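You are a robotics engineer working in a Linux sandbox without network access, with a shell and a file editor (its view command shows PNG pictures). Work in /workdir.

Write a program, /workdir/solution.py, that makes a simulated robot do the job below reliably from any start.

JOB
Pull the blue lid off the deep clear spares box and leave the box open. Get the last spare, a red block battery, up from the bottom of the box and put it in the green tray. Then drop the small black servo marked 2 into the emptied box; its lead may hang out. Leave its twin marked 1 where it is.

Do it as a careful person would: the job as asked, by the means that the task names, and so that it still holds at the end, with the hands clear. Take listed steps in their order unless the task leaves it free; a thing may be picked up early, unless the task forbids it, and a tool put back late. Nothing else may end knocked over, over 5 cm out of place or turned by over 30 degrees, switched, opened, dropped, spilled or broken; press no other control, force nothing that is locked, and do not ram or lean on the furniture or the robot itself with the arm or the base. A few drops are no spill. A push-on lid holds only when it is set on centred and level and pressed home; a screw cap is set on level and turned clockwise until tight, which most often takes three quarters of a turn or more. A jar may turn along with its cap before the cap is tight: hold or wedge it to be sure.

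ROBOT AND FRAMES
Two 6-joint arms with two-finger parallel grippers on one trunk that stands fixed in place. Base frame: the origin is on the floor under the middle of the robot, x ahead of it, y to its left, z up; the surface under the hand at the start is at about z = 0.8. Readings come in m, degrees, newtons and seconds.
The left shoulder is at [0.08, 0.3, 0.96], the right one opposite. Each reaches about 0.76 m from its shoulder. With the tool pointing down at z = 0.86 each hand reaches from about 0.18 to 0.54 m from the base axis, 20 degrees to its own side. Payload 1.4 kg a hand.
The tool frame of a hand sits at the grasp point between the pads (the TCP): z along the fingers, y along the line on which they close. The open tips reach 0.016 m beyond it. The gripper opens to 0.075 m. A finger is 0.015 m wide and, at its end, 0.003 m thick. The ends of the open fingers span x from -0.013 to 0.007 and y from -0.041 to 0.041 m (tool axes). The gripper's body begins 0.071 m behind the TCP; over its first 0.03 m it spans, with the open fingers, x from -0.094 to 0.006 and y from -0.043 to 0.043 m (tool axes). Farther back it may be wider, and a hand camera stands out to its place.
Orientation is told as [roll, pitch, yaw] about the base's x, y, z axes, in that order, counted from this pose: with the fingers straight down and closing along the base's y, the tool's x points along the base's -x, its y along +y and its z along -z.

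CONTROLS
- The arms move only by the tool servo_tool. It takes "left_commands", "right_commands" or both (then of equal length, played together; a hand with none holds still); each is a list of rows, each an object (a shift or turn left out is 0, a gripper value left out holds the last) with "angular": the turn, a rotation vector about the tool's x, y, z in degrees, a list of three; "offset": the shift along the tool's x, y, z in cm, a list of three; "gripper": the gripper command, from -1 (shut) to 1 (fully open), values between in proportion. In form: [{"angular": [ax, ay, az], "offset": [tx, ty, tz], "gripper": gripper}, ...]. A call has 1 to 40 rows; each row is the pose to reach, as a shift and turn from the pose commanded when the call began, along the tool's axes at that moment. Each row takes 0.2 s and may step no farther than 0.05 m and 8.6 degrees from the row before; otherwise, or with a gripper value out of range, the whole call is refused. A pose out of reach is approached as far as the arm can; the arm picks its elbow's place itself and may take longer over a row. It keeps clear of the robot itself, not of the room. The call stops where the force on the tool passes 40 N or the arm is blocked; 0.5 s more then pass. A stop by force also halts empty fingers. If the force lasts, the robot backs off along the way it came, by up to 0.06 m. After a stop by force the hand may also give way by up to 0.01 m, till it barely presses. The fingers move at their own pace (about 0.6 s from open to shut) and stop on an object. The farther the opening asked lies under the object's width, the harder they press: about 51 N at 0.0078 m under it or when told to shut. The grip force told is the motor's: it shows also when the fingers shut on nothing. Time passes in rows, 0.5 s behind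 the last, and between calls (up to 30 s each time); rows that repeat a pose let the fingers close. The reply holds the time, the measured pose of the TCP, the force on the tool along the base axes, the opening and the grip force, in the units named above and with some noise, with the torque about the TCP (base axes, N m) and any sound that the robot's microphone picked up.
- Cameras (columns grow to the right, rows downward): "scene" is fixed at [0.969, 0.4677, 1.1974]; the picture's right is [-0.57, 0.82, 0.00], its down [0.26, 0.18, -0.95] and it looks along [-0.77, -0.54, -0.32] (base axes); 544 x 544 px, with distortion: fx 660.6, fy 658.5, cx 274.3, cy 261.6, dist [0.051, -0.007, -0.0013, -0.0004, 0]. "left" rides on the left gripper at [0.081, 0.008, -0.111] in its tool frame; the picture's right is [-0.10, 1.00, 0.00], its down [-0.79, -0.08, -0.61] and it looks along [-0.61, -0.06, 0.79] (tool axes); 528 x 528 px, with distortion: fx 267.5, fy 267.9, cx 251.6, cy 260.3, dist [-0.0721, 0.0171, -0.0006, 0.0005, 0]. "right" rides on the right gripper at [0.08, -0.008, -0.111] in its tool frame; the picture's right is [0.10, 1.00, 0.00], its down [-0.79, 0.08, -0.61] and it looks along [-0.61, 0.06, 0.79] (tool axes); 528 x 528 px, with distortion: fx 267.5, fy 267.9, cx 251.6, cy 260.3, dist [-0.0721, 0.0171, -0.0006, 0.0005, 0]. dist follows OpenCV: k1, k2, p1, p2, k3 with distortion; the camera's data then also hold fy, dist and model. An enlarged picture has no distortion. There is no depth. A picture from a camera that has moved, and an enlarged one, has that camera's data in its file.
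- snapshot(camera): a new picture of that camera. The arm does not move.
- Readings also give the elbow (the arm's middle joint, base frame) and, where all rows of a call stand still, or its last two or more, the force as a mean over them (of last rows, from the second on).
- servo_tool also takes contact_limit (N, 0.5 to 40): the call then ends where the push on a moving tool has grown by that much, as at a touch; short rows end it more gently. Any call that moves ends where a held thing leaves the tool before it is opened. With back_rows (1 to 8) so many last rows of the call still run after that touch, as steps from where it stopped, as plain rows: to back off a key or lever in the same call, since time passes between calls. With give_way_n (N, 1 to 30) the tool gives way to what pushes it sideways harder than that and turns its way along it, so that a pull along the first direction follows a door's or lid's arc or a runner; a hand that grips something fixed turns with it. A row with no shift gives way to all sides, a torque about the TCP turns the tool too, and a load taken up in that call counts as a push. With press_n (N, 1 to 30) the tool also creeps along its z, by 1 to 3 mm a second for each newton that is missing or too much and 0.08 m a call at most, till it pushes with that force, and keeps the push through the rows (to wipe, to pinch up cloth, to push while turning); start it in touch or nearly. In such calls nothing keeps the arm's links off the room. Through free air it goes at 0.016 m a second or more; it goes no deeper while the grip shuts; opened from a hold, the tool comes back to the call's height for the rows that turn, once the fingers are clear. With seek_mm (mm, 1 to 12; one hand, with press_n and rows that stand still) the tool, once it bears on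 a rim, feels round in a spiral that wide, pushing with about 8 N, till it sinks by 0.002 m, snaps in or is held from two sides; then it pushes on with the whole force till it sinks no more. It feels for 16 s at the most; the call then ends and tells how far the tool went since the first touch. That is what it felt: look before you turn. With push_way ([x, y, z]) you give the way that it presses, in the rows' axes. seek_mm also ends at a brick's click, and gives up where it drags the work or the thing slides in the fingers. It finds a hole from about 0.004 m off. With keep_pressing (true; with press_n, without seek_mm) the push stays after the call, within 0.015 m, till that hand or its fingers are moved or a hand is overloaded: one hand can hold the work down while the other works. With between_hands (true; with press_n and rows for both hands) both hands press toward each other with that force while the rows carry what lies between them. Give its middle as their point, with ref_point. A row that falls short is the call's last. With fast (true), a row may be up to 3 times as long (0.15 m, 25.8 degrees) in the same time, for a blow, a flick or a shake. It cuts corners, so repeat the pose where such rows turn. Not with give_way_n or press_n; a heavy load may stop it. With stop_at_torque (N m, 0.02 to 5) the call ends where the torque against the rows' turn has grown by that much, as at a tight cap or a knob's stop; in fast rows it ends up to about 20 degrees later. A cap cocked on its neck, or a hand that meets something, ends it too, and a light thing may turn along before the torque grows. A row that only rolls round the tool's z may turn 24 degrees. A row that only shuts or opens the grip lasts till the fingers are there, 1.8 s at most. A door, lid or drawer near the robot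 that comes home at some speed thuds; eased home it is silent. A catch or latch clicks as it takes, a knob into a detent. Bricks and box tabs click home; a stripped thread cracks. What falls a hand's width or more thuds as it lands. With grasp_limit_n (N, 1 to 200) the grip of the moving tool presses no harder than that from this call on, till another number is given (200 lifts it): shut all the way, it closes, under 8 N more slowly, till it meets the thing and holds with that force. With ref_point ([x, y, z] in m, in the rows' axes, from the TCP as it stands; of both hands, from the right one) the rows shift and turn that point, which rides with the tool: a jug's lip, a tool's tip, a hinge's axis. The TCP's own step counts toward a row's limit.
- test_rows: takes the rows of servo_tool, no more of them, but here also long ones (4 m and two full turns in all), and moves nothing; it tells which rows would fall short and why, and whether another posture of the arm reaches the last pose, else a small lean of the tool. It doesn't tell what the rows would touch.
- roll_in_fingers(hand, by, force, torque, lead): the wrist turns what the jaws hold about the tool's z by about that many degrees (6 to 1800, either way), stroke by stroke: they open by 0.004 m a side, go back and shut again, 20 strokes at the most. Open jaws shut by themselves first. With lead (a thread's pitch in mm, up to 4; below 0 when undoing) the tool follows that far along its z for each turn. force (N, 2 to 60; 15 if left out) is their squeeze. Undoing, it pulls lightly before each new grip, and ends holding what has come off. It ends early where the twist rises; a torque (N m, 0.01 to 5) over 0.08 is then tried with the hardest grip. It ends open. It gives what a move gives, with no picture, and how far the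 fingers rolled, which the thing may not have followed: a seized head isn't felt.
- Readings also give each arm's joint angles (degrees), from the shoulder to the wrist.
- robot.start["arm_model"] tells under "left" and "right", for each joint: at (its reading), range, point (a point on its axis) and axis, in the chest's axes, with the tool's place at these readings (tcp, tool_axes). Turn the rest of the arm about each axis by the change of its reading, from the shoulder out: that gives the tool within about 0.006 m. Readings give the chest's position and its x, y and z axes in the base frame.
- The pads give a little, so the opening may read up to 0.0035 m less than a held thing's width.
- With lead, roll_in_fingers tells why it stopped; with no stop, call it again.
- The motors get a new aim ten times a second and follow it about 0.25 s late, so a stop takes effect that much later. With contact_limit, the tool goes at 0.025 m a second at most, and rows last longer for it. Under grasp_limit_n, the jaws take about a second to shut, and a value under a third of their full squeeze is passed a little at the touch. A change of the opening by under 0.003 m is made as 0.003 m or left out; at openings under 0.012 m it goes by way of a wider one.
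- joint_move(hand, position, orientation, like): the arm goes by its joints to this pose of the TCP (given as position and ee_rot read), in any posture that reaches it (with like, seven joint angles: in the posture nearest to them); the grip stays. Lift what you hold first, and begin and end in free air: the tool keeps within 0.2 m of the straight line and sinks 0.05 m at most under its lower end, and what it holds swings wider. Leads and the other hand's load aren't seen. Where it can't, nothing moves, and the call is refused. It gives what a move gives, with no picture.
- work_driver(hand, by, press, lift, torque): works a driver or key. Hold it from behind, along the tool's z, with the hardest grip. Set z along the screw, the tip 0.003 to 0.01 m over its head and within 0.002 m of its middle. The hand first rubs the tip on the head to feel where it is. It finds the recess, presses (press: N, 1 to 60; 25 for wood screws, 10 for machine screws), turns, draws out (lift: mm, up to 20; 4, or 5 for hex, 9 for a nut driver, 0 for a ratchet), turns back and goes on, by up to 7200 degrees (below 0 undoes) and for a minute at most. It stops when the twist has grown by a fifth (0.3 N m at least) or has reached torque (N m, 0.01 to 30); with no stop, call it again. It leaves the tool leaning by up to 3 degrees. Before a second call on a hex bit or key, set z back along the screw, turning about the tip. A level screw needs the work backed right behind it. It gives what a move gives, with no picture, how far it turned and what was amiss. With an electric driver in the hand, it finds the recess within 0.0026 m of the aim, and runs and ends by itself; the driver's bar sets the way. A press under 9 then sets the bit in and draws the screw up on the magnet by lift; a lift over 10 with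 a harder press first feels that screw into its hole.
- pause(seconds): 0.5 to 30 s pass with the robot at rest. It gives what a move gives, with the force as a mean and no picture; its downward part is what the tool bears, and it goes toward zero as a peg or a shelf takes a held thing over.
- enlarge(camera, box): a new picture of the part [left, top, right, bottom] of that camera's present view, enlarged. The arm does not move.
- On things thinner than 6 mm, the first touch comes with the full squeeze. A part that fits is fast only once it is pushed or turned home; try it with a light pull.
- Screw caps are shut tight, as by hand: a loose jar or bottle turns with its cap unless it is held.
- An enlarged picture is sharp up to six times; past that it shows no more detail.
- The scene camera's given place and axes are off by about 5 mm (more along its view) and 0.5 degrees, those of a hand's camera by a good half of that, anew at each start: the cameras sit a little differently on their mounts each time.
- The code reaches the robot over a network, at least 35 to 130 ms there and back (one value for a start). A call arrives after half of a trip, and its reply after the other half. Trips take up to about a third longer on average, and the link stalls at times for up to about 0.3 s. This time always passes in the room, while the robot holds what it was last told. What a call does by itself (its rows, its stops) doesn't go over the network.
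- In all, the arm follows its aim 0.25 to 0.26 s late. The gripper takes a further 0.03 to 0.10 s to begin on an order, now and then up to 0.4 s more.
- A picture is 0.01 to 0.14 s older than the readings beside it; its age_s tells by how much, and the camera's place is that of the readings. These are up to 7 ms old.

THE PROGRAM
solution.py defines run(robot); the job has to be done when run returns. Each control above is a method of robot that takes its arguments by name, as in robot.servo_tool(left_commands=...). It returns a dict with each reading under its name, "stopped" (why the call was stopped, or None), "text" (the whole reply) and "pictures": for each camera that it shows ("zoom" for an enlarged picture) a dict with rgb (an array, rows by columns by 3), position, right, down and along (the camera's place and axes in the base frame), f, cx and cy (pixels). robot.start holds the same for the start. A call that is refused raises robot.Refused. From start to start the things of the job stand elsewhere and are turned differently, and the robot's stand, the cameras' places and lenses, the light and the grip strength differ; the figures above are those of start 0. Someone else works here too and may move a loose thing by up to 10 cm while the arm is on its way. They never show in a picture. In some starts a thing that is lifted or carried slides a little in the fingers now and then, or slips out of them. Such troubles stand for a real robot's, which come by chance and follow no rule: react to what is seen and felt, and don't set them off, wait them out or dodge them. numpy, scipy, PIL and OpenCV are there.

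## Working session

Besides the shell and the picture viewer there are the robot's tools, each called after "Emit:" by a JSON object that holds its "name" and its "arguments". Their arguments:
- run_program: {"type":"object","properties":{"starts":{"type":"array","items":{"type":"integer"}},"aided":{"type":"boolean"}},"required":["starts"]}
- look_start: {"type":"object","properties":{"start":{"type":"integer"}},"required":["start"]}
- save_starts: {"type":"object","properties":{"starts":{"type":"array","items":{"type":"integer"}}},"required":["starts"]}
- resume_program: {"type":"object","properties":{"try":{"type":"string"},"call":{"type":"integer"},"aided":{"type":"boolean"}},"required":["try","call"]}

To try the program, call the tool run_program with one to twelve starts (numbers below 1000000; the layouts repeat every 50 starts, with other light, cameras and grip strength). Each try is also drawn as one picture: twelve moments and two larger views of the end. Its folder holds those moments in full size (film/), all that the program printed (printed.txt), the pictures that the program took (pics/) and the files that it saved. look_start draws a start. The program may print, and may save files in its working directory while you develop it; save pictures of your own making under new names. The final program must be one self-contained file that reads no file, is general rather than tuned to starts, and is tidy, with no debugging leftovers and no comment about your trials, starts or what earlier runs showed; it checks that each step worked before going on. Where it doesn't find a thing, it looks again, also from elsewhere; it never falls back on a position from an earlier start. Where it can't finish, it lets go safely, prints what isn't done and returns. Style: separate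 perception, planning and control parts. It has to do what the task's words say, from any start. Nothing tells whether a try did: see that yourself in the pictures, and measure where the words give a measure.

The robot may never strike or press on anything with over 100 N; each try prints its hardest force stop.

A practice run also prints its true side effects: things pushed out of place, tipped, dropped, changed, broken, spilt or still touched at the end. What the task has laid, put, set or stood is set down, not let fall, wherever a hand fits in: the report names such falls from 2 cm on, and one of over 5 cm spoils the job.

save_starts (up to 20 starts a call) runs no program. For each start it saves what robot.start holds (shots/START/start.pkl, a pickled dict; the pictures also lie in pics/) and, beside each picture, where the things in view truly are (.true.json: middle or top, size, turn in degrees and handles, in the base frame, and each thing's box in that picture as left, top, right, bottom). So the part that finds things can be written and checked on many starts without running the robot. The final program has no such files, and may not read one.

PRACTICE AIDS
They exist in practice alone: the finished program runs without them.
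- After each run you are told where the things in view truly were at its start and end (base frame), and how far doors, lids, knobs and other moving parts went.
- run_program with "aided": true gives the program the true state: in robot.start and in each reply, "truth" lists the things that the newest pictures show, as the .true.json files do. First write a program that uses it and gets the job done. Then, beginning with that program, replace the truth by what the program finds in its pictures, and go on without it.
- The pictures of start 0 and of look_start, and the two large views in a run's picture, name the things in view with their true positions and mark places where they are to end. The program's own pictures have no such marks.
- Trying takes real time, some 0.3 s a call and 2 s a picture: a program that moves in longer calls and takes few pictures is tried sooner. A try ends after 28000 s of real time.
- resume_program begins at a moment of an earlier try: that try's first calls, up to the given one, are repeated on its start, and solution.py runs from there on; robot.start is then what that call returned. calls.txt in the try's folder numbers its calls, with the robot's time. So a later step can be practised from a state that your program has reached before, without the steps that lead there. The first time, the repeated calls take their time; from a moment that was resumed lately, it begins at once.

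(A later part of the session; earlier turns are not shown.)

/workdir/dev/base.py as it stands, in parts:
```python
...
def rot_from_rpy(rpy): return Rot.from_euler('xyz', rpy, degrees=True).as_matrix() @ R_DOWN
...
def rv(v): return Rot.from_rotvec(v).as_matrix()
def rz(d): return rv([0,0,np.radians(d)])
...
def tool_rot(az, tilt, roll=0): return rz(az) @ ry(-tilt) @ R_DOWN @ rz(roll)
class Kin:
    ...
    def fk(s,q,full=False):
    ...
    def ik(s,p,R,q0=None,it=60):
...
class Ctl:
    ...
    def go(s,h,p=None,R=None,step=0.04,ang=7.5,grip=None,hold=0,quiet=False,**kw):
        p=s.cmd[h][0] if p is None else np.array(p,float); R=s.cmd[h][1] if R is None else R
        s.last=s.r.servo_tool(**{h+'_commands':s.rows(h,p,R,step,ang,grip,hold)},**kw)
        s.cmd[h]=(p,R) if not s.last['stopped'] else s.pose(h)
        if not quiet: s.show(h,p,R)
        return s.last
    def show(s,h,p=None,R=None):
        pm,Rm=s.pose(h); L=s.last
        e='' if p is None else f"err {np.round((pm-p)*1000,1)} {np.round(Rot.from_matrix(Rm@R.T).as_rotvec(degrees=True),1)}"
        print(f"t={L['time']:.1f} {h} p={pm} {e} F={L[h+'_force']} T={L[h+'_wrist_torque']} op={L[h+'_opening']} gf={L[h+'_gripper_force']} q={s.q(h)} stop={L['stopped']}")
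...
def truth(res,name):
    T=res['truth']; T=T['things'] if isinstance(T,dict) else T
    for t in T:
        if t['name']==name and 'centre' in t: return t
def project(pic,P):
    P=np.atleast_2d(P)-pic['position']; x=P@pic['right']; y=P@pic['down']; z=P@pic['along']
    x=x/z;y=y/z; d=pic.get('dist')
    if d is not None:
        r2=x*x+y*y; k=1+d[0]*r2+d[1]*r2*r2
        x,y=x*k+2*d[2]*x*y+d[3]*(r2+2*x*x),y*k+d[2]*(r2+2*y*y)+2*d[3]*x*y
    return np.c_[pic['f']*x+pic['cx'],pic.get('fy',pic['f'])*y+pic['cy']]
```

View /workdir/tmp/m.png

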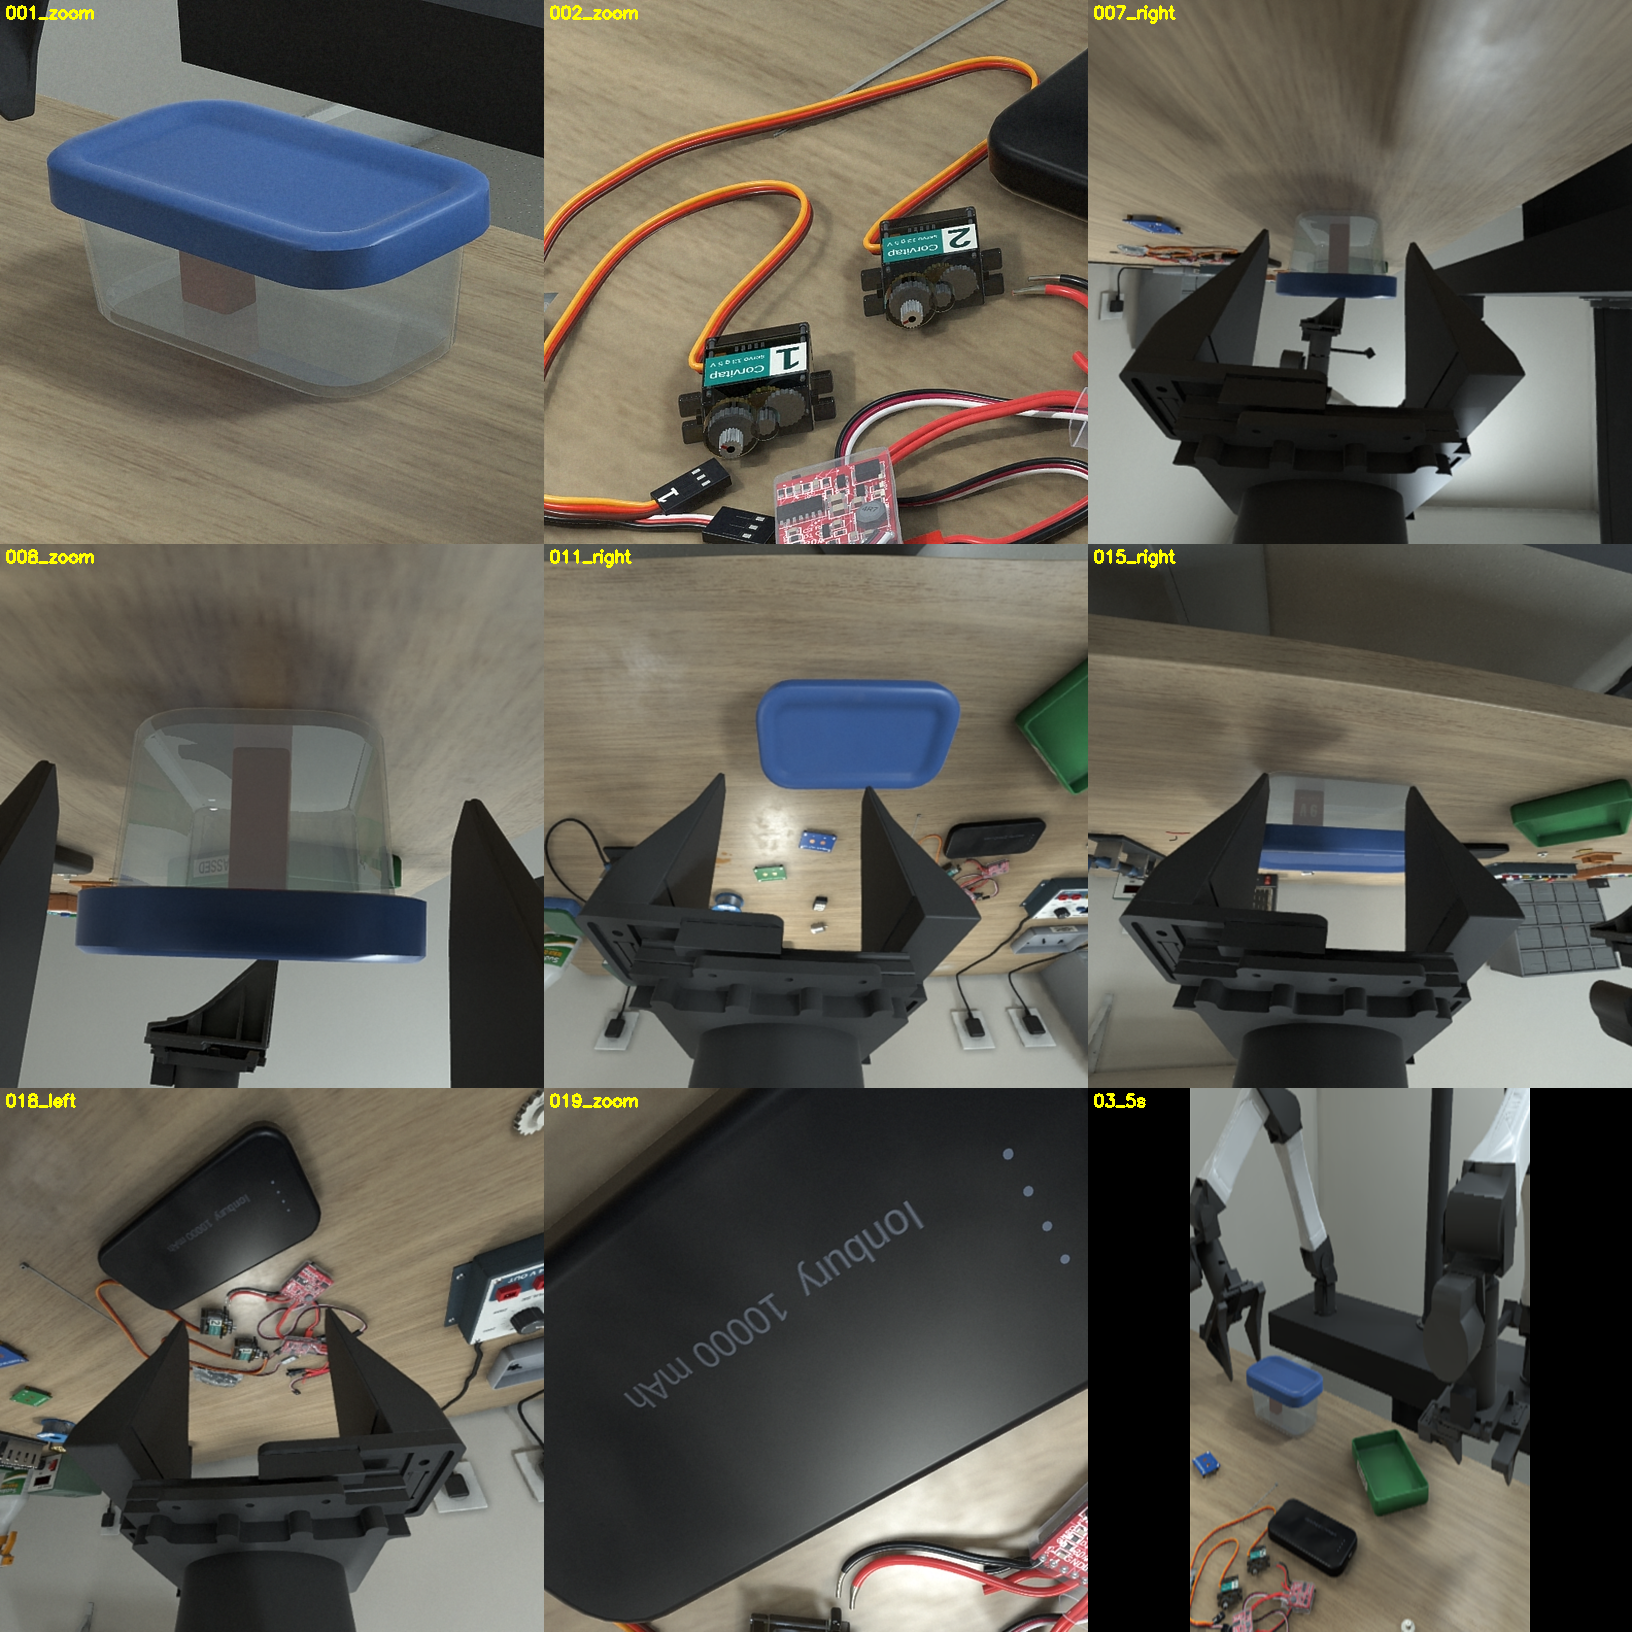

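```bash
cd /workdir; cat > dev/ov.py <<'EOF'
import sys; sys.path.insert(0,'/workdir/dev')
from base import *
def load(path):
    d=json.load(open(path[:-4]+'.json')); d={k:(np.array(v) if isinstance(v,list) else v) for k,v in d.items()}
    d['rgb']=cv2.imread(path)[:,:,::-1].copy(); return d
def boxpts(c,s,yaw):
    return np.array([c+rz(yaw)@(np.array(s)/2*[a,b,d]) for a in(-1,1) for b in(-1,1) for d in(-1,1)])
def draw(im,pic,c,s,yaw,k=1,col=(0,255,255)):
    P=project(pic,boxpts(np.array(c),s,yaw))*k
    for i in range(8):
        for b in(1,2,4):
            if i&b==0: cv2.line(im,tuple(int(x) for x in P[i]),tuple(int(x) for x in P[i|b]),col,1,cv2.LINE_AA)
if __name__=='__main__':
    ims=[]
    for f in ['007_right','011_right','015_right','018_left']:
        pic=load(f'runs/005_start0/pics/{f}.png'); im=cv2.resize(pic['rgb'][:,:,::-1],None,fx=1.5,fy=1.5)
        print({k:v for k,v in pic.items() if k!='rgb'})
        for c,s,y in [([.38,-.15,.859],[.17,.098,.017],-90),([.561,.087,.807],[.14,.068,.014],-84),([.635,.048,.806],[.032,.028,.012],-39),([.386,.12,.811],[.15,.1,.022],52),([.565,-.175,.804],[.05,.034,.008],-102)]:
            if (np.array(c)-pic['position'])@pic['along']>0.08: draw(im,pic,c,s,y,1.5)
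        ims.append(im)
    cv2.imwrite('tmp/m.png',np.vstack([np.hstack(ims[:2]),np.hstack(ims[2:])]))
EOF
python3 dev/ov.py
```

```text
{'position': array([ 0.3812, -0.4269,  0.8663]), 'right': array([-0.9971, -0.0275, -0.07  ]), 'down': array([-0.072 ,  0.0808,  0.9941]), 'along': array([-0.0217,  0.9963, -0.0826]), 'f': 267.5, 'cx': 251.6, 'cy': 260.3, 'fy': 267.9, 'dist': array([-0.0721,  0.0171, -0.0006,  0.0005,  0.    ]), 'model': 'radial', 'age_s': 0.051}
{'position': array([ 0.2779, -0.2108,  1.0913]), 'right': array([-0.0973,  0.9952,  0.006 ]), 'down': array([0.7841, 0.0729, 0.6164]), 'along': array([ 0.613 ,  0.0647, -0.7874]), 'f': 267.5, 'cx': 251.6, 'cy': 260.3, 'fy': 267.9, 'dist': array([-0.0721,  0.0171, -0.0006,  0.0005,  0.    ]), 'model': 'radial', 'age_s': 0.025}
{'position': array([ 0.151 , -0.1985,  0.9161]), 'right': array([-0.2552,  0.9658, -0.0464]), 'down': array([0.3667, 0.1411, 0.9196]), 'along': array([ 0.8947,  0.2177, -0.3901]), 'f': 267.5, 'cx': 251.6, 'cy': 260.3, 'fy': 267.9, 'dist': array([-0.0721,  0.0171, -0.0006,  0.0005,  0.    ]), 'model': 'radial', 'age_s': 0.03}
{'position': array([0.4897, 0.1471, 0.9844]), 'right': array([0.4461, 0.8935, 0.0514]), 'down': array([ 0.2889, -0.1981,  0.9366]), 'along': array([ 0.8471, -0.403 , -0.3465]), 'f': 267.5, 'cx': 251.6, 'cy': 260.3, 'fy': 267.9, 'dist': array([-0.0721,  0.0171, -0.0006,  0.0005,  0.    ]), 'model': 'radial', 'age_s': 0.036}
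```

View /workdir/tmp/m.png

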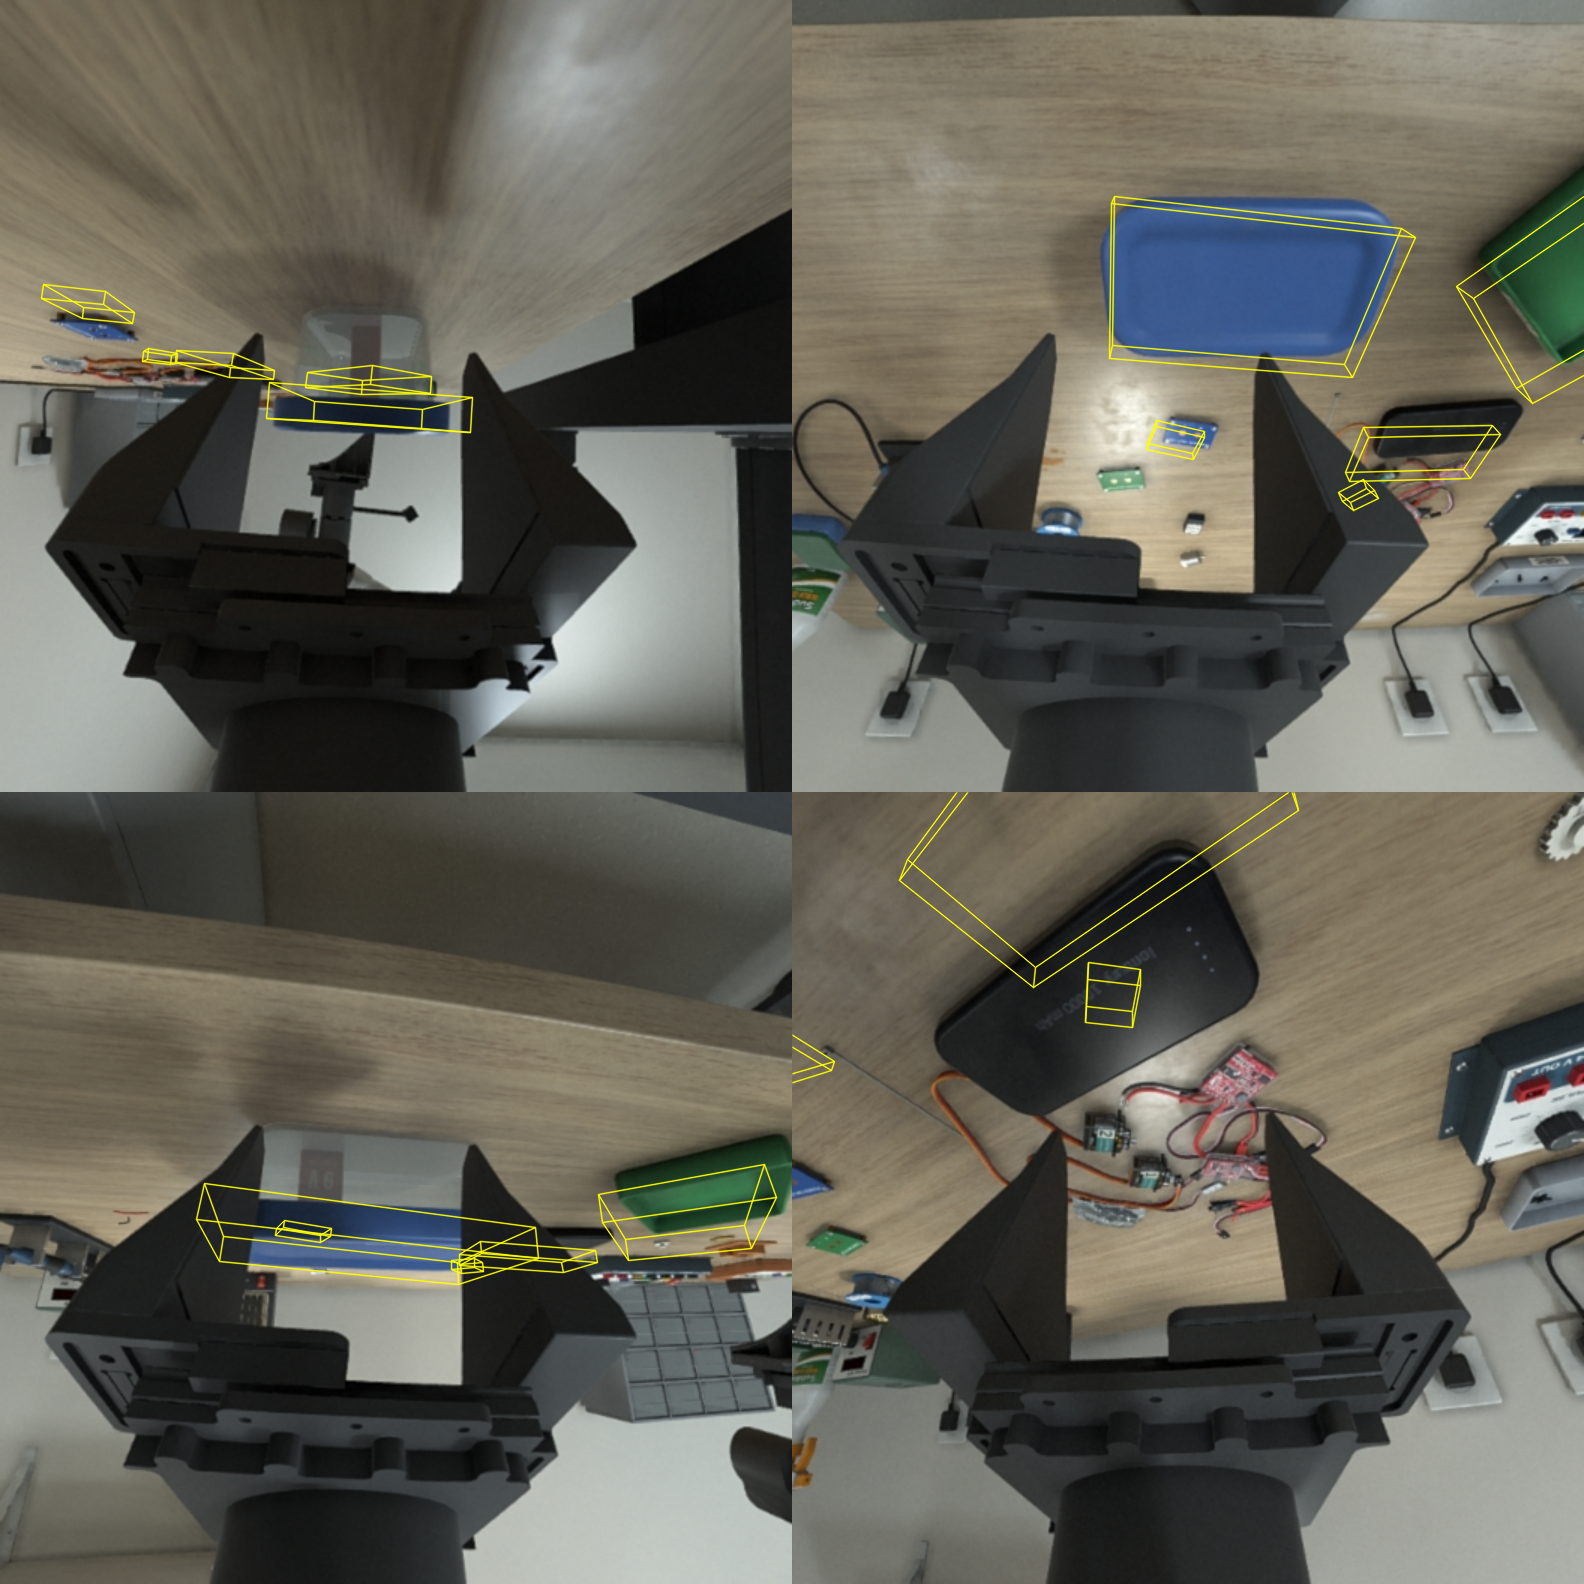

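```bash
cd /workdir; cat > dev/p1.py <<'EOF'
import sys; sys.path.insert(0,'/workdir/dev')
from ov import *
def solve(pic,P,U):
    R0=np.array([pic['right'],pic['down'],pic['along']]).T
    def mk(x):
        R=rv(x[3:])@R0; return dict(pic,position=pic['position']+x[:3],right=R[:,0],down=R[:,1],along=R[:,2])
    r=least_squares(lambda x:(project(mk(x),np.array(P))-U).ravel(),np.zeros(6))
    return r.x,mk(r.x),r.fun
pic=load('runs/005_start0/pics/018_left.png')
P=[[.635,.048,.809],[.687,.05,.809],[.635,.129,.807],[.58,.27,.806],[.561,.087,.812],[.566,-.035+0.0,0.802]]
U=(np.array([[1106,1134],[1153,1171],[1240,1075],[1572,822],[1098,975],[831,1051]])-792)/1.5
P[-1]=[0.516,-0.035,0.802]
x,p2,f=solve(pic,P[:5],U[:5]); print(x[:3],np.degrees(x[3:]),f)
x,p2,f=solve(pic,P,U); print(x[:3],np.degrees(x[3:]),f)
tcp=np.array([0.6037,0.0924,0.9299]); print('tcp true',p2['position']+rv(x[3:])@(tcp-pic['position']))
pic=load('runs/005_start0/pics/011_right.png')
P=[[.565,-.175,.806],[.64,-.25,.806],[.561,.087,.812],[.635,.048,.809],[.38,-.15,.865],[0.516,-0.035,0.802],[.635,.129,.807]]
U=(np.array([[1188,433],[1121,479],[1450,428],[1388,472],[1250,283],[1336,395],[1475,468]])-[792,0])/1.5
x,p2,f=solve(pic,P[:6],U[:6]); print(x[:3],np.degrees(x[3:]),f)
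tcp=np.array([0.358,-0.2015,0.98]); print('tcp true',p2['position']+rv(x[3:])@(tcp-pic['position']))
EOF
python3 dev/p1.py; cat runs/005_start0/pics/019_zoom.json
```

```text
[ 0.0146 -0.013   0.0023] [ 8.2371 18.6639  4.5886] [ 0.2166 -5.913  -3.5148  4.4761  0.6306 -1.1653  0.0201 -0.8448  1.5818  3.5132]
[-0.0073 -0.0079 -0.0093] [ 8.9178 12.304   2.5187] [  4.3699  -2.6724   1.159    1.4126   0.7102  -0.5609  -2.6817  -4.6141   1.3069  17.6064  -3.0436 -11.2078]
tcp true [0.5834 0.1001 0.89  ]
[-0.0004  0.0109 -0.01  ] [ 0.8052 -2.1161 -5.6761] [ 1.2048 -0.2832 -0.5577  0.9282 -0.9334  0.6757 -1.8269  1.3356 -1.0479  0.612   3.3593 -3.2113]
tcp true [ 0.3622 -0.1972  0.9732]
{"position": [0.4899, 0.1471, 0.9861], "right": [0.446, 0.8936, 0.0517], "down": [0.2847, -0.1964, 0.9383], "along": [0.8485, -0.4038, -0.3419], "f": 960.5, "cx": 401.6, "cy": 672.9, "age_s": 0.056}
```

View /workdir/runs/005_start0/film.png

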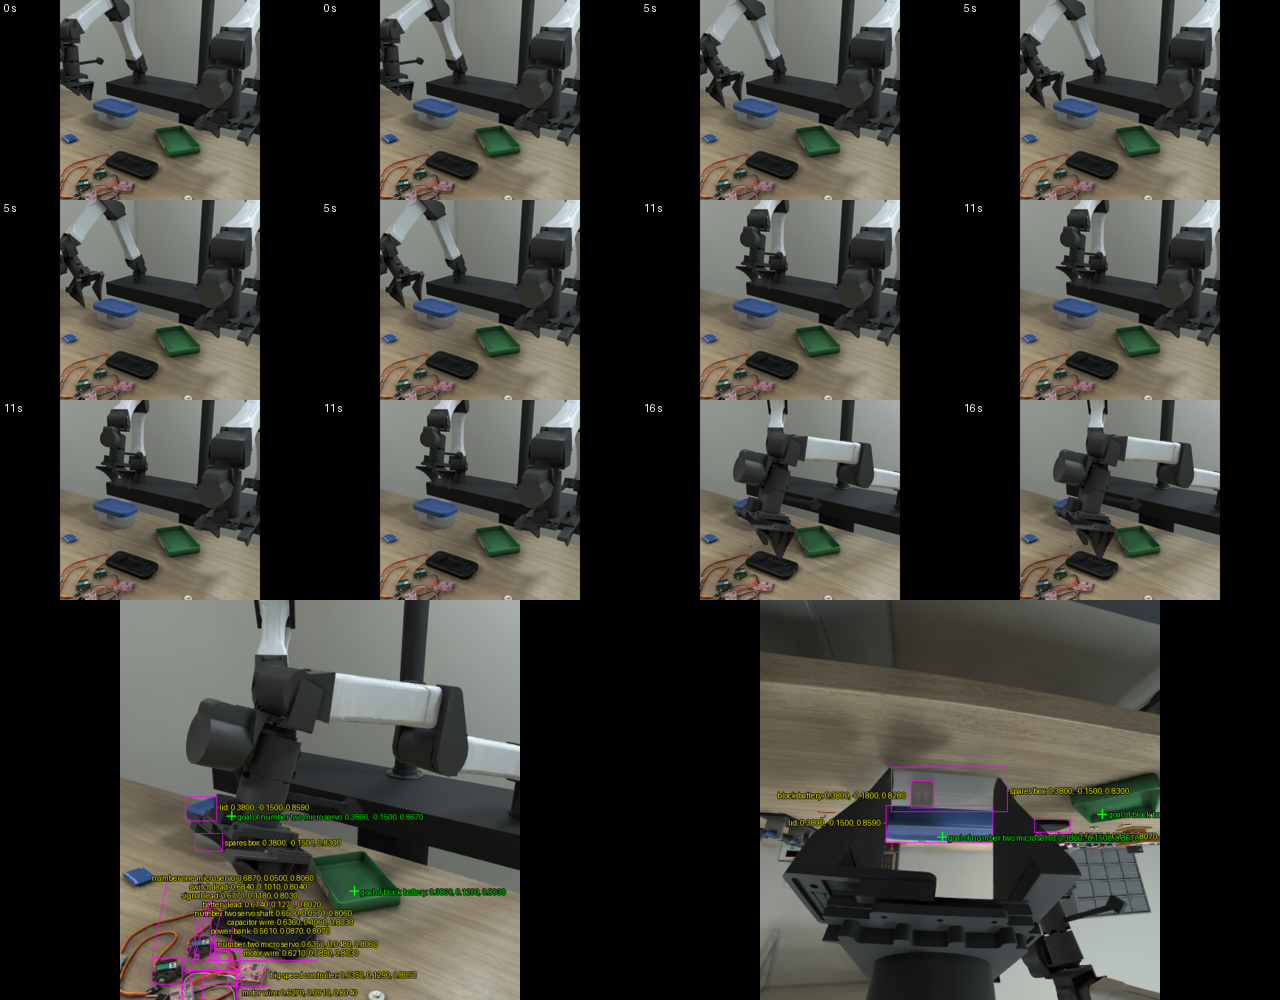

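```bash
cd /workdir; cat > dev/e2.py <<'EOF'
def run(robot):
    c=Ctl(robot); log=[]
    def shot(tag):
        r=robot.pause(seconds=1.0); c.last=r; c.show('left')
        a=robot.snapshot(camera='left'); b=robot.snapshot(camera='scene')
        log.append((tag,{k:v for k,v in r.items() if k not in('text',)},a['pictures']['left'],b['pictures']['scene'],a.get('truth')))
    c.go('left',[0.42,0.15,0.98],tool_rot(-20,0)); shot('a')
    c.go('left',[0.5,0.13,0.95],tool_rot(-20,10)); shot('b')
    c.go('left',[0.56,0.11,0.93],tool_rot(-21,20)); shot('c')
    c.go('left',[0.6,0.09,0.92],tool_rot(-22,30)); shot('d')
    c.go('left',[0.6,0.09,0.92],tool_rot(-22,45)); shot('e')
    c.go('left',[0.65,0.07,0.92],tool_rot(-22,55)); shot('f')
    c.go('left',[0.6,0.09,0.92],tool_rot(-22,30)); shot('g')
    c.go('left',[0.5,0.13,0.95],tool_rot(-20,10)); shot('h')
    pickle.dump(log,open('log.pkl','wb'))
EOF
cat dev/base.py dev/e2.py > solution.py
```

```text
(no output)
```

Emit:
{"name": "run_program", "arguments": {"starts": [0], "aided": true}}

```text
start 0: the program ran to its end; ended at 25 s after 32 calls; force stops 0; side effects: none; picture: runs/006_start0/film.png
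truly, at the start (base frame, m): spares box middle [0.38, -0.15, 0.83], turned -90.0 degrees; block battery middle [0.38, -0.18, 0.828], turned -90.0 degrees; passed parts tray top [0.386, 0.12, 0.803], turned 52.0 degrees; number two micro servo middle [0.635, 0.048, 0.806], turned -39.0 degrees; lid middle [0.38, -0.15, 0.859], turned -90.0 degrees; brass standoff middle [0.547, 0.333, 0.802], turned -50.0 degrees; wire offcut middle [0.55, -0.361, 0.801], turned -80.0 degrees; passed parts tray middle [0.386, 0.12, 0.811], turned 52.0 degrees; small nylon gear middle [0.58, 0.27, 0.804], turned -90.0 degrees; wire offcut middle [0.585, -0.381, 0.801], turned -30.0 degrees; splitter board middle [0.565, -0.175, 0.804], turned -102.0 degrees; splitter board middle [0.64, -0.25, 0.804], turned -82.0 degrees; power bank middle [0.561, 0.087, 0.807], turned -84.0 degrees; big speed controller middle [0.635, 0.129, 0.805], turned -63.0 degrees; motor wire middle [0.621, 0.089, 0.803]; capacitor wire middle [0.636, 0.106, 0.803]
truly, at the end (base frame, m): spares box middle [0.38, -0.15, 0.83], turned -90.0 degrees; block battery middle [0.38, -0.18, 0.828], turned -90.0 degrees; passed parts tray top [0.386, 0.12, 0.803], turned 52.0 degrees; number two micro servo middle [0.635, 0.048, 0.806], turned -39.0 degrees; power bank middle [0.561, 0.087, 0.807], turned -84.0 degrees; lid middle [0.38, -0.15, 0.859], turned -90.0 degrees; motor wire middle [0.621, 0.089, 0.803]; big speed controller middle [0.635, 0.129, 0.805], turned -63.0 degrees; motor wire middle [0.627, 0.091, 0.804]; capacitor wire middle [0.636, 0.106, 0.803]; wire offcut middle [0.55, -0.361, 0.801], turned -80.0 degrees; passed parts tray middle [0.386, 0.12, 0.811], turned 52.0 degrees; number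 two servo shaft middle [0.65, 0.057, 0.806], turned to 20.0 degrees (shut -90.0, open 90.0); small nylon gear middle [0.58, 0.27, 0.804], turned -90.0 degrees; battery lead middle [0.674, 0.127, 0.802]; signal lead middle [0.677, 0.118, 0.803]
truly, parts that move: number two servo shaft turns from -90 (shut) to 90 (open) degrees: 20 at the start, 20 to 20 on the way, 20 at the end; number one servo shaft turns from -90 (shut) to 90 (open) degrees: -35 at the start, -35 to -35 on the way, -35 at the end
5] [-2.4 -6.1  0.6] F=[-8.8, 4.1, -7.2] T=[-0.34, -0.74, 0.02] op=0.0749 gf=0.1 q=[21.7 37.7 54.7 81.1 90.   2.3] stop=None
t=3.2 left p=[0.4447 0.1448 0.9766]  F=[-7.4, 3.5, -5.7] T=[-0.26, -0.76, 0.02] op=0.0749 gf=0.1 q=[21.7 37.9 54.  81.1 90.   2.3] stop=None
t=4.9 left p=[0.5079 0.1318 0.9496] err [ 7.9  1.8 -0.4] [-1.2 -3.2  0.5] F=[-13.8, 4.4, -5.9] T=[-0.14, -0.38, 0.04] op=0.0749 gf=0.1 q=[20.5 49.6 39.9 77.1 90.1  1.1] stop=None
t=6.6 left p=[0.5094 0.1311 0.9509]  F=[-10.0, 3.3, -4.8] T=[-0.17, -0.4, 0.04] op=0.0749 gf=0.1 q=[20.6 49.6 39.5 77.  90.1  1.1] stop=None
t=7.9 left p=[0.5595 0.1146 0.9335] err [-0.5  4.6  3.5] [-0.5 -1.5  0.8] F=[-4.6, 1.0, -1.0] T=[0.01, -0.02, 0.1] op=0.0749 gf=0.1 q=[20.4 58.3 28.4 71.8 90.1  0.2] stop=None
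t=9.5 left p=[0.5598 0.1142 0.9192]  F=[-30.7, 10.1, -11.8] T=[-0.14, -0.38, 0.02] op=0.0749 gf=0.2 q=[20.4 58.5 31.1 69.7 90.2  0.2] stop=None
t=10.9 left p=[0.5955 0.099  0.9038] err [ -4.5   9.  -16.2] [1.  1.6 0.9] F=[11.7, -4.6, 0.9] T=[0.05, 0.08, 0.09] op=0.0749 gf=0.0 q=[20.6 60.3 33.  58.5 90.1 -0.5] stop=None
t=12.5 left p=[0.5967 0.0977 0.9059]  F=[8.2, -2.6, 1.2] T=[0.03, 0.08, 0.02] op=0.0749 gf=0.0 q=[20.6 60.  33.3 58.  89.8 -0.5] stop=None
t=14.0 left p=[0.5976 0.097  0.9052] err [ -2.4   7.  -14.8] [0.6 1.5 0.7] F=[11.3, -3.6, 0.0] T=[0.04, 0.11, -0.02] op=0.0749 gf=0.1 q=[20.6 41.2 73.7 21.7 89.5 -0.5] stop=None
t=15.7 left p=[0.6003 0.096  0.9091]  F=[9.1, -3.6, 0.6] T=[0.05, 0.08, -0.01] op=0.0749 gf=0.0 q=[20.6 41.  73.6 21.1 89.5 -0.6] stop=None
t=17.0 left p=[0.6489 0.0765 0.9201] err [-1.1  6.5  0.1] [ 0.  -0.2  0.7] F=[-0.7, 1.4, -0.3] T=[-0.01, 0.07, -0.02] op=0.0749 gf=0.0 q=[20.7 46.1 69.   9.6 89.5 -0.4] stop=None
t=18.6 left p=[0.6492 0.0768 0.9201]  F=[-3.0, 1.6, 0.5] T=[0.02, 0.06, 0.03] op=0.0749 gf=0.1 q=[20.6 46.2 69.   9.6 89.5 -0.5] stop=None
t=20.3 left p=[0.6047 0.0937 0.9262] err [4.7 3.7 6.2] [-1.1 -1.9  0.4] F=[0.4, -0.4, 2.1] T=[-0.03, -0.05, -0.03] op=0.0749 gf=0.1 q=[20.6 58.8 32.  57.  89.3 -0.7] stop=None
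t=21.9 left p=[0.6006 0.0953 0.9215]  F=[-12.2, 4.7, -4.0] T=[-0.03, -0.07, -0.01] op=0.0749 gf=0.0 q=[20.6 58.7 33.  57.4 89.3 -0.7] stop=None
t=23.5 left p=[0.5252 0.125  0.9467] err [25.2 -5.  -3.3] [-2.7 -5.7 -0.2] F=[-8.9, 3.2, -4.6] T=[-0.31, -0.73, -0.07] op=0.0749 gf=0.0 q=[20.4 52.5 35.4 75.8 89.5  0.4] stop=None
t=25.1 left p=[0.5253 0.1251 0.9468]  F=[-1.8, 0.9, -3.4] T=[-0.33, -0.67, -0.05] op=0.0749 gf=0.1 q=[20.4 52.4 35.5 75.8 89.5  0.4] stop=None
```

```bash
cd /workdir; head -5 runs/006_start0/printed.txt | cut -c1-300; ls runs/006_start0; cat > dev/p2.py <<'EOF'
import sys; sys.path.insert(0,'/workdir/dev')
from ov import *
log=pickle.load(open(sys.argv[1],'rb'))
st=pickle.load(open('shots/0/start.pkl','rb')); K=Kin(st,'left')
ims=[];ims2=[]
for tag,r,pl,ps,tr in log:
    im=ps['rgb'][:,:,::-1].copy()
    p=np.array(r['left_position']);R=rot_from_rpy(r['left_ee_rot'])
    q=np.array(r['left_joint angles'])[[0,1,3,4,5,6]]; pf,Rf,P,A=K.fk(q,True)
    U=project(ps,np.vstack([P[1:],[p-0.167*R[:,2]-0.044*R[:,0]],[p-0.071*R[:,2]-0.044*R[:,0]]]))
    for a,b in zip(U[:-1],U[1:]): cv2.line(im,tuple(a.astype(int)),tuple(b.astype(int)),(0,255,255),1)
    for u in U: cv2.circle(im,tuple(u.astype(int)),3,(0,255,255),1)
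    for u in project(ps,np.array([p+R@[0,0.039,0.016],p+R@[0,-0.039,0.016],pl['position']])): cv2.circle(im,tuple(u.astype(int)),3,(0,0,255),-1)
    cv2.putText(im,tag,(5,20),0,0.8,(0,255,255),2)
    ims.append(im)
    im=pl['rgb'][:,:,::-1].copy()
    for c,s,y in [([.38,-.15,.859],[.17,.098,.017],-90),([.561,.087,.807],[.14,.068,.014],-84),([.635,.048,.806],[.032,.028,.012],-39),([.386,.12,.811],[.15,.1,.022],52),([.565,-.175,.804],[.05,.034,.008],-102)]:
        if (np.array(c)-pl['position'])@pl['along']>0.12: draw(im,pl,c,s,y,1)
    ims2.append(cv2.resize(im,(544,544)))
    print(tag,np.round((pf-p)*1000,1))
al=ims[:4]+ims2[:4]+ims[4:]+ims2[4:]
cv2.imwrite('tmp/m.png',np.vstack([np.hstack(al[i:i+4]) for i in range(0,16,4)]))
EOF
python3 dev/p2.py runs/006_start0/log.pkl
```

```text
t=1.6 left p=[0.4425 0.1461 0.9755] err [22.5 -3.9 -4.5] [-2.4 -6.1  0.6] F=[-8.8, 4.1, -7.2] T=[-0.34, -0.74, 0.02] op=0.0749 gf=0.1 q=[21.7 37.7 54.7 81.1 90.   2.3] stop=None
t=3.2 left p=[0.4447 0.1448 0.9766]  F=[-7.4, 3.5, -5.7] T=[-0.26, -0.76, 0.02] op=0.0749 gf=0.1 q=[21.7 37.9 54.  81.1 90.   2.3] stop=None
t=4.9 left p=[0.5079 0.1318 0.9496] err [ 7.9  1.8 -0.4] [-1.2 -3.2  0.5] F=[-13.8, 4.4, -5.9] T=[-0.14, -0.38, 0.04] op=0.0749 gf=0.1 q=[20.5 49.6 39.9 77.1 90.1  1.1] stop=None
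t=6.6 left p=[0.5094 0.1311 0.9509]  F=[-10.0, 3.3, -4.8] T=[-0.17, -0.4, 0.04] op=0.0749 gf=0.1 q=[20.6 49.6 39.5 77.  90.1  1.1] stop=None
t=7.9 left p=[0.5595 0.1146 0.9335] err [-0.5  4.6  3.5] [-0.5 -1.5  0.8] F=[-4.6, 1.0, -1.0] T=[0.01, -0.02, 0.1] op=0.0749 gf=0.1 q=[20.4 58.3 28.4 71.8 90.1  0.2] stop=None
calls.txt
film
film.png
log.pkl
pics
printed.txt
solution.py
a [ 0.   0.1 -0.3]
b [-0.1 -0.6  0.2]
c [0.4 0.2 0.1]
d [0.1 0.2 0. ]
e [-0.2 -0.1  0. ]
f [ 0.2  0.4 -0.6]
g [-0.1 -0.1 -0.4]
h [ 0.  -0.1  0.3]
```

View /workdir/tmp/m.png

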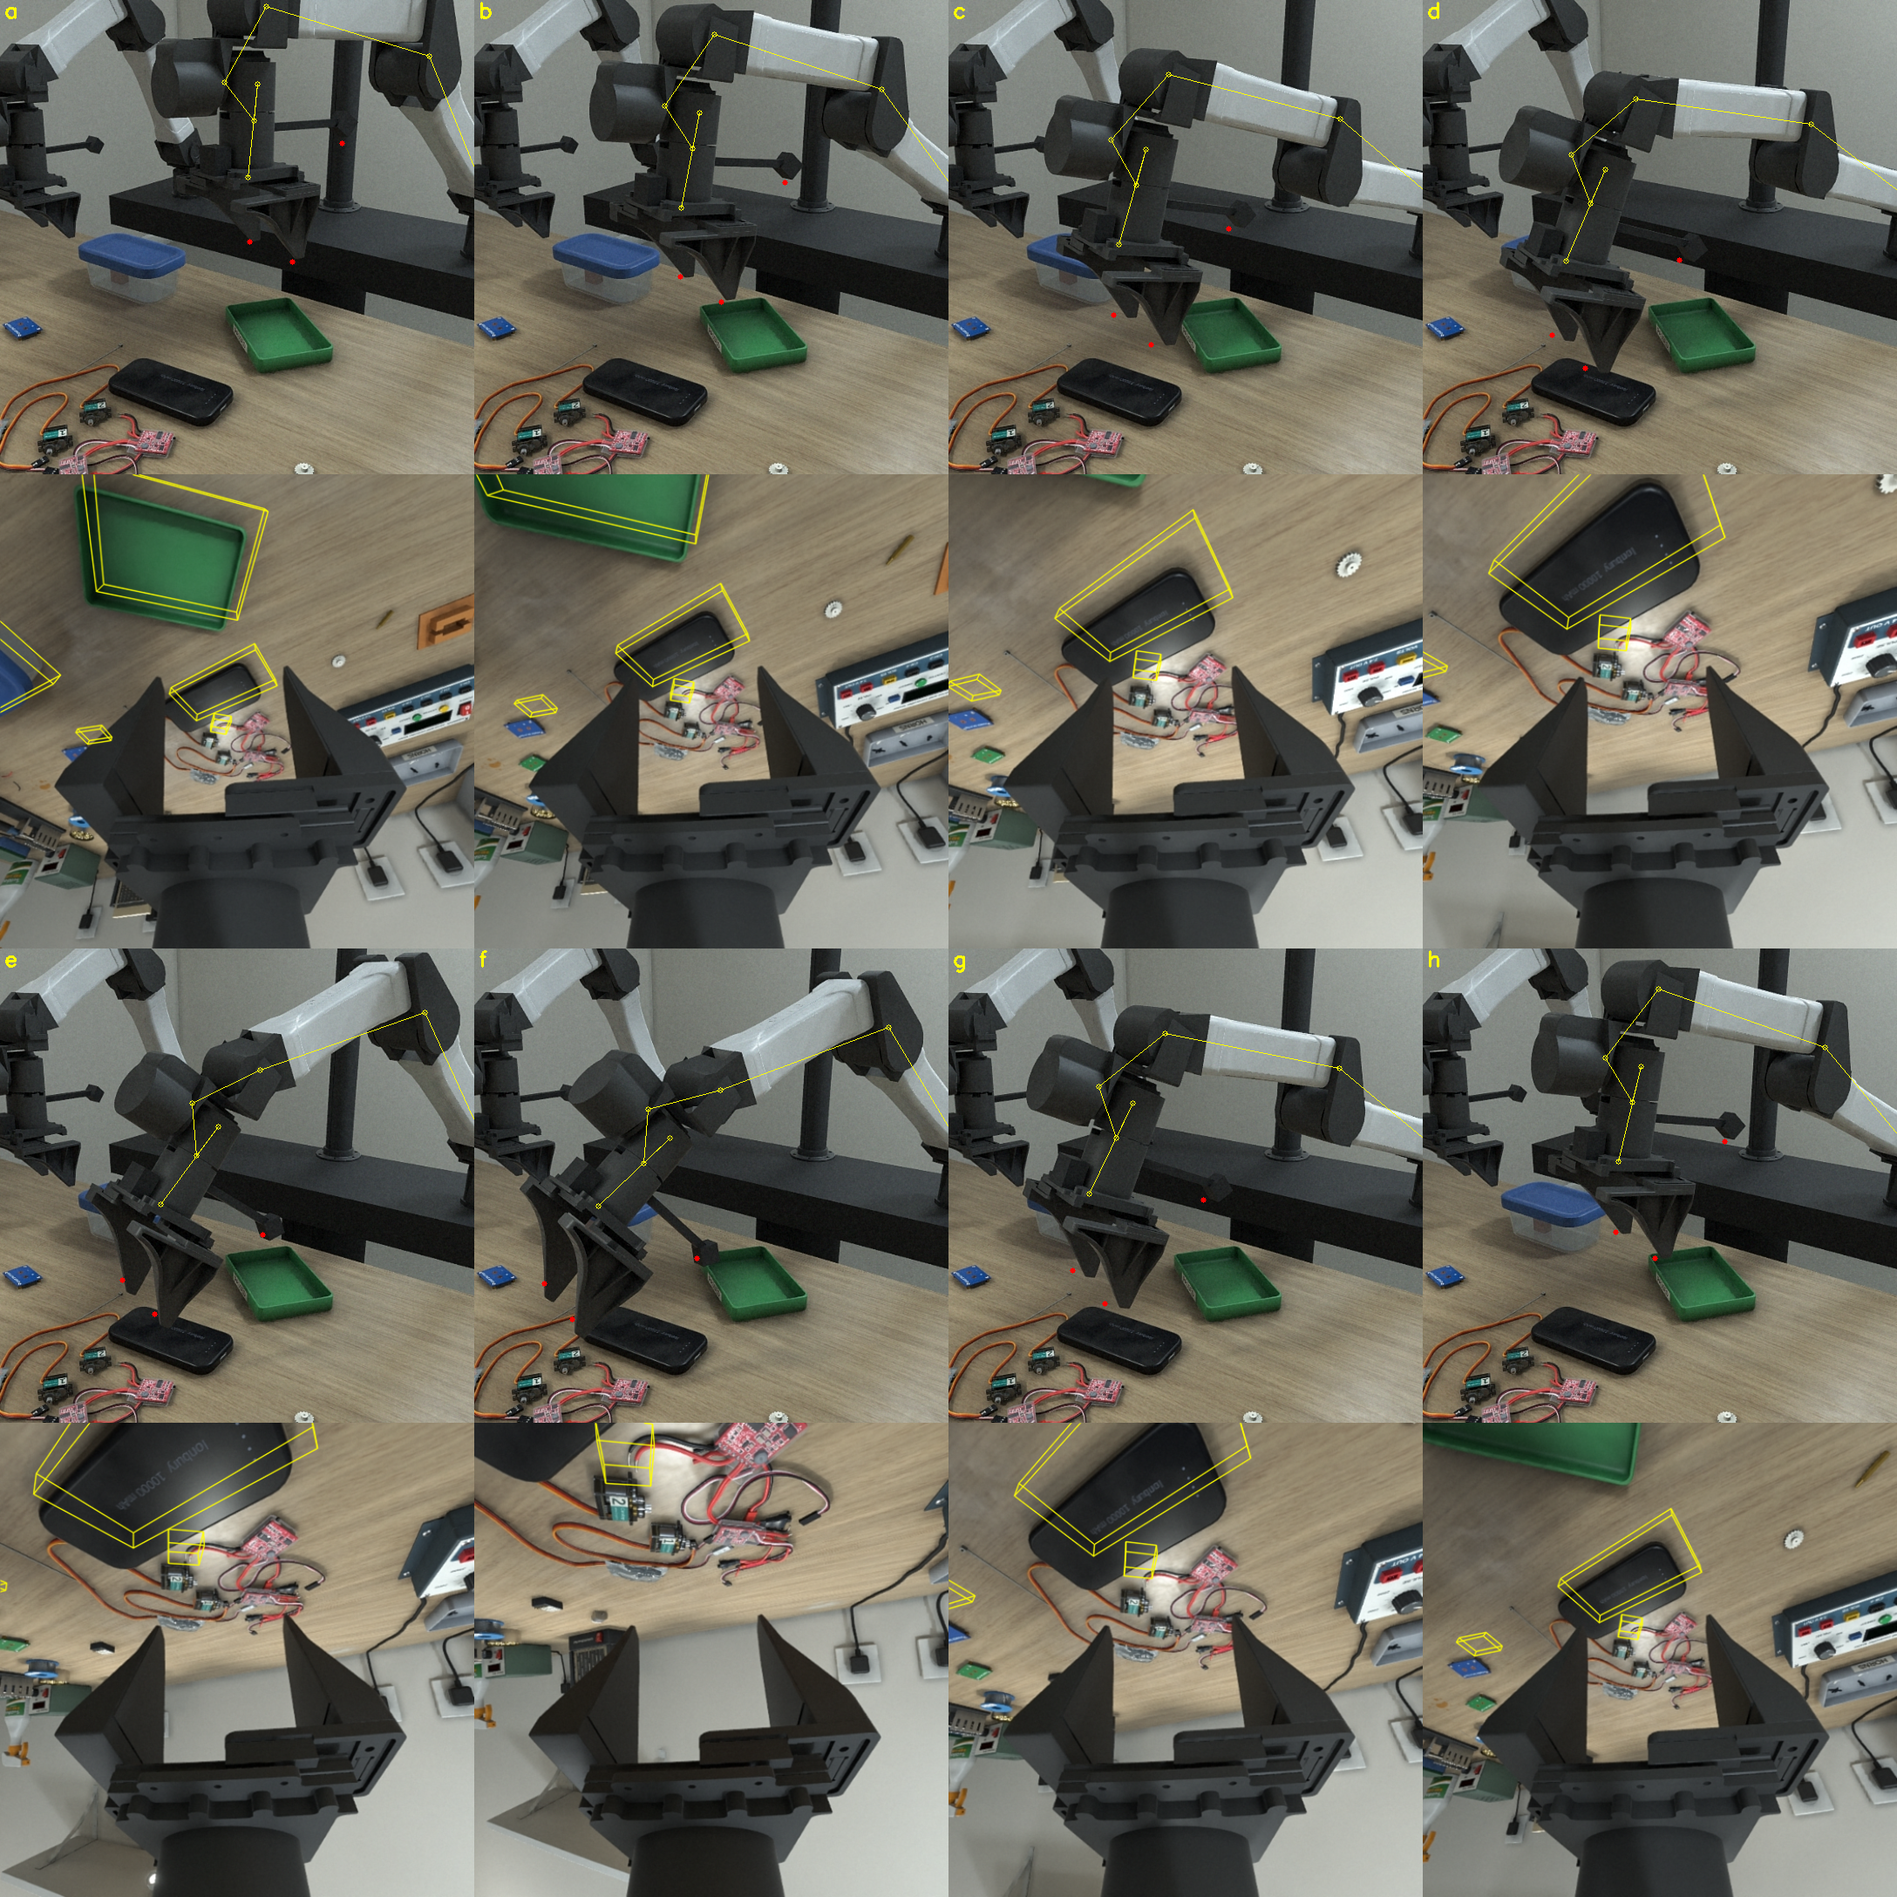

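```bash
cd /workdir; cat > dev/e3.py <<'EOF'
def run(robot):
    c=Ctl(robot); log=[]
    B=np.array(truth(robot.start,'lid')['centre'])*[1,1,0]; T=np.array(truth(robot.start,'passed parts tray')['centre'])*[1,1,0]
    S=B+[0.255,0.198,0]
    def shot(h):
        r=robot.pause(seconds=0.7); c.last=r
        a=robot.snapshot(camera=h)
        log.append((h,{k:v for k,v in r.items() if k not in('text',)},a['pictures'][h]))
    def aim(h,tgt,az,tilt,dist,roll=0):
        R=tool_rot(az,tilt,roll); look=R@np.array([-0.61,0,0.79]); up=R@np.array([0.79,0,0.61])
        d=look+0.35*up; d/=np.linalg.norm(d)
        cam=np.array(tgt)-d*dist; p=cam-R@[0.081,0,-0.111]
        q,e=c.kin[h].ik(p,R,c.q(h))
        if e>1e-3 or q[3]>80 or p[2]<0.915: print('skip',h,az,tilt,dist,p,q,e); return
        c.go(h,p,R); shot(h)
    L=B+[0,0,0.86]
    for az,tilt,dist in [(20,0,.24),(20,20,.28),(50,10,.25),(90,0,.24),(100,-15,.22),(60,-20,.22),(20,-20,.2),(-20,0,.24),(-60,0,.24),(-80,-20,.22),(-20,10,.3),(20,0,.24)]:
        aim('right',L,az,tilt,dist)
    for az,tilt,dist in [(30,10,.3),(40,25,.28),(30,35,.26)]:
        aim('right',(B+T)/2+[0.1,0.05,0.81],az,tilt,dist)
    for az,tilt,dist in [(25,25,.28),(25,30,.24),(25,35,.22)]:
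        aim('right',S+[-0.07,0.03,0.81],az,tilt,dist)
    c.go('right',[0.33,-0.33,0.98],tool_rot(0,10))
    for az,tilt,dist in [(-20,0,.28),(-60,10,.3),(20,0,.28),(-100,0,.28)]:
        aim('left',T+[0,0,0.81],az,tilt,dist)
    for az,tilt,dist in [(-50,15,.3),(-50,25,.26),(-80,20,.26),(-20,10,.26),(-50,10,.22)]:
        aim('left',L,az,tilt,dist)
    for az,tilt,dist in [(-20,15,.3),(-20,20,.25),(-20,30,.25),(-20,25,.21),(-40,25,.25),(0,25,.25),(-20,35,.24)]:
        aim('left',S+[-0.07,0.03,0.81],az,tilt,dist)
    pickle.dump((robot.start,log),open('log.pkl','wb'))
EOF
cat dev/base.py dev/e3.py > solution.py
```

```text
(no output)
```

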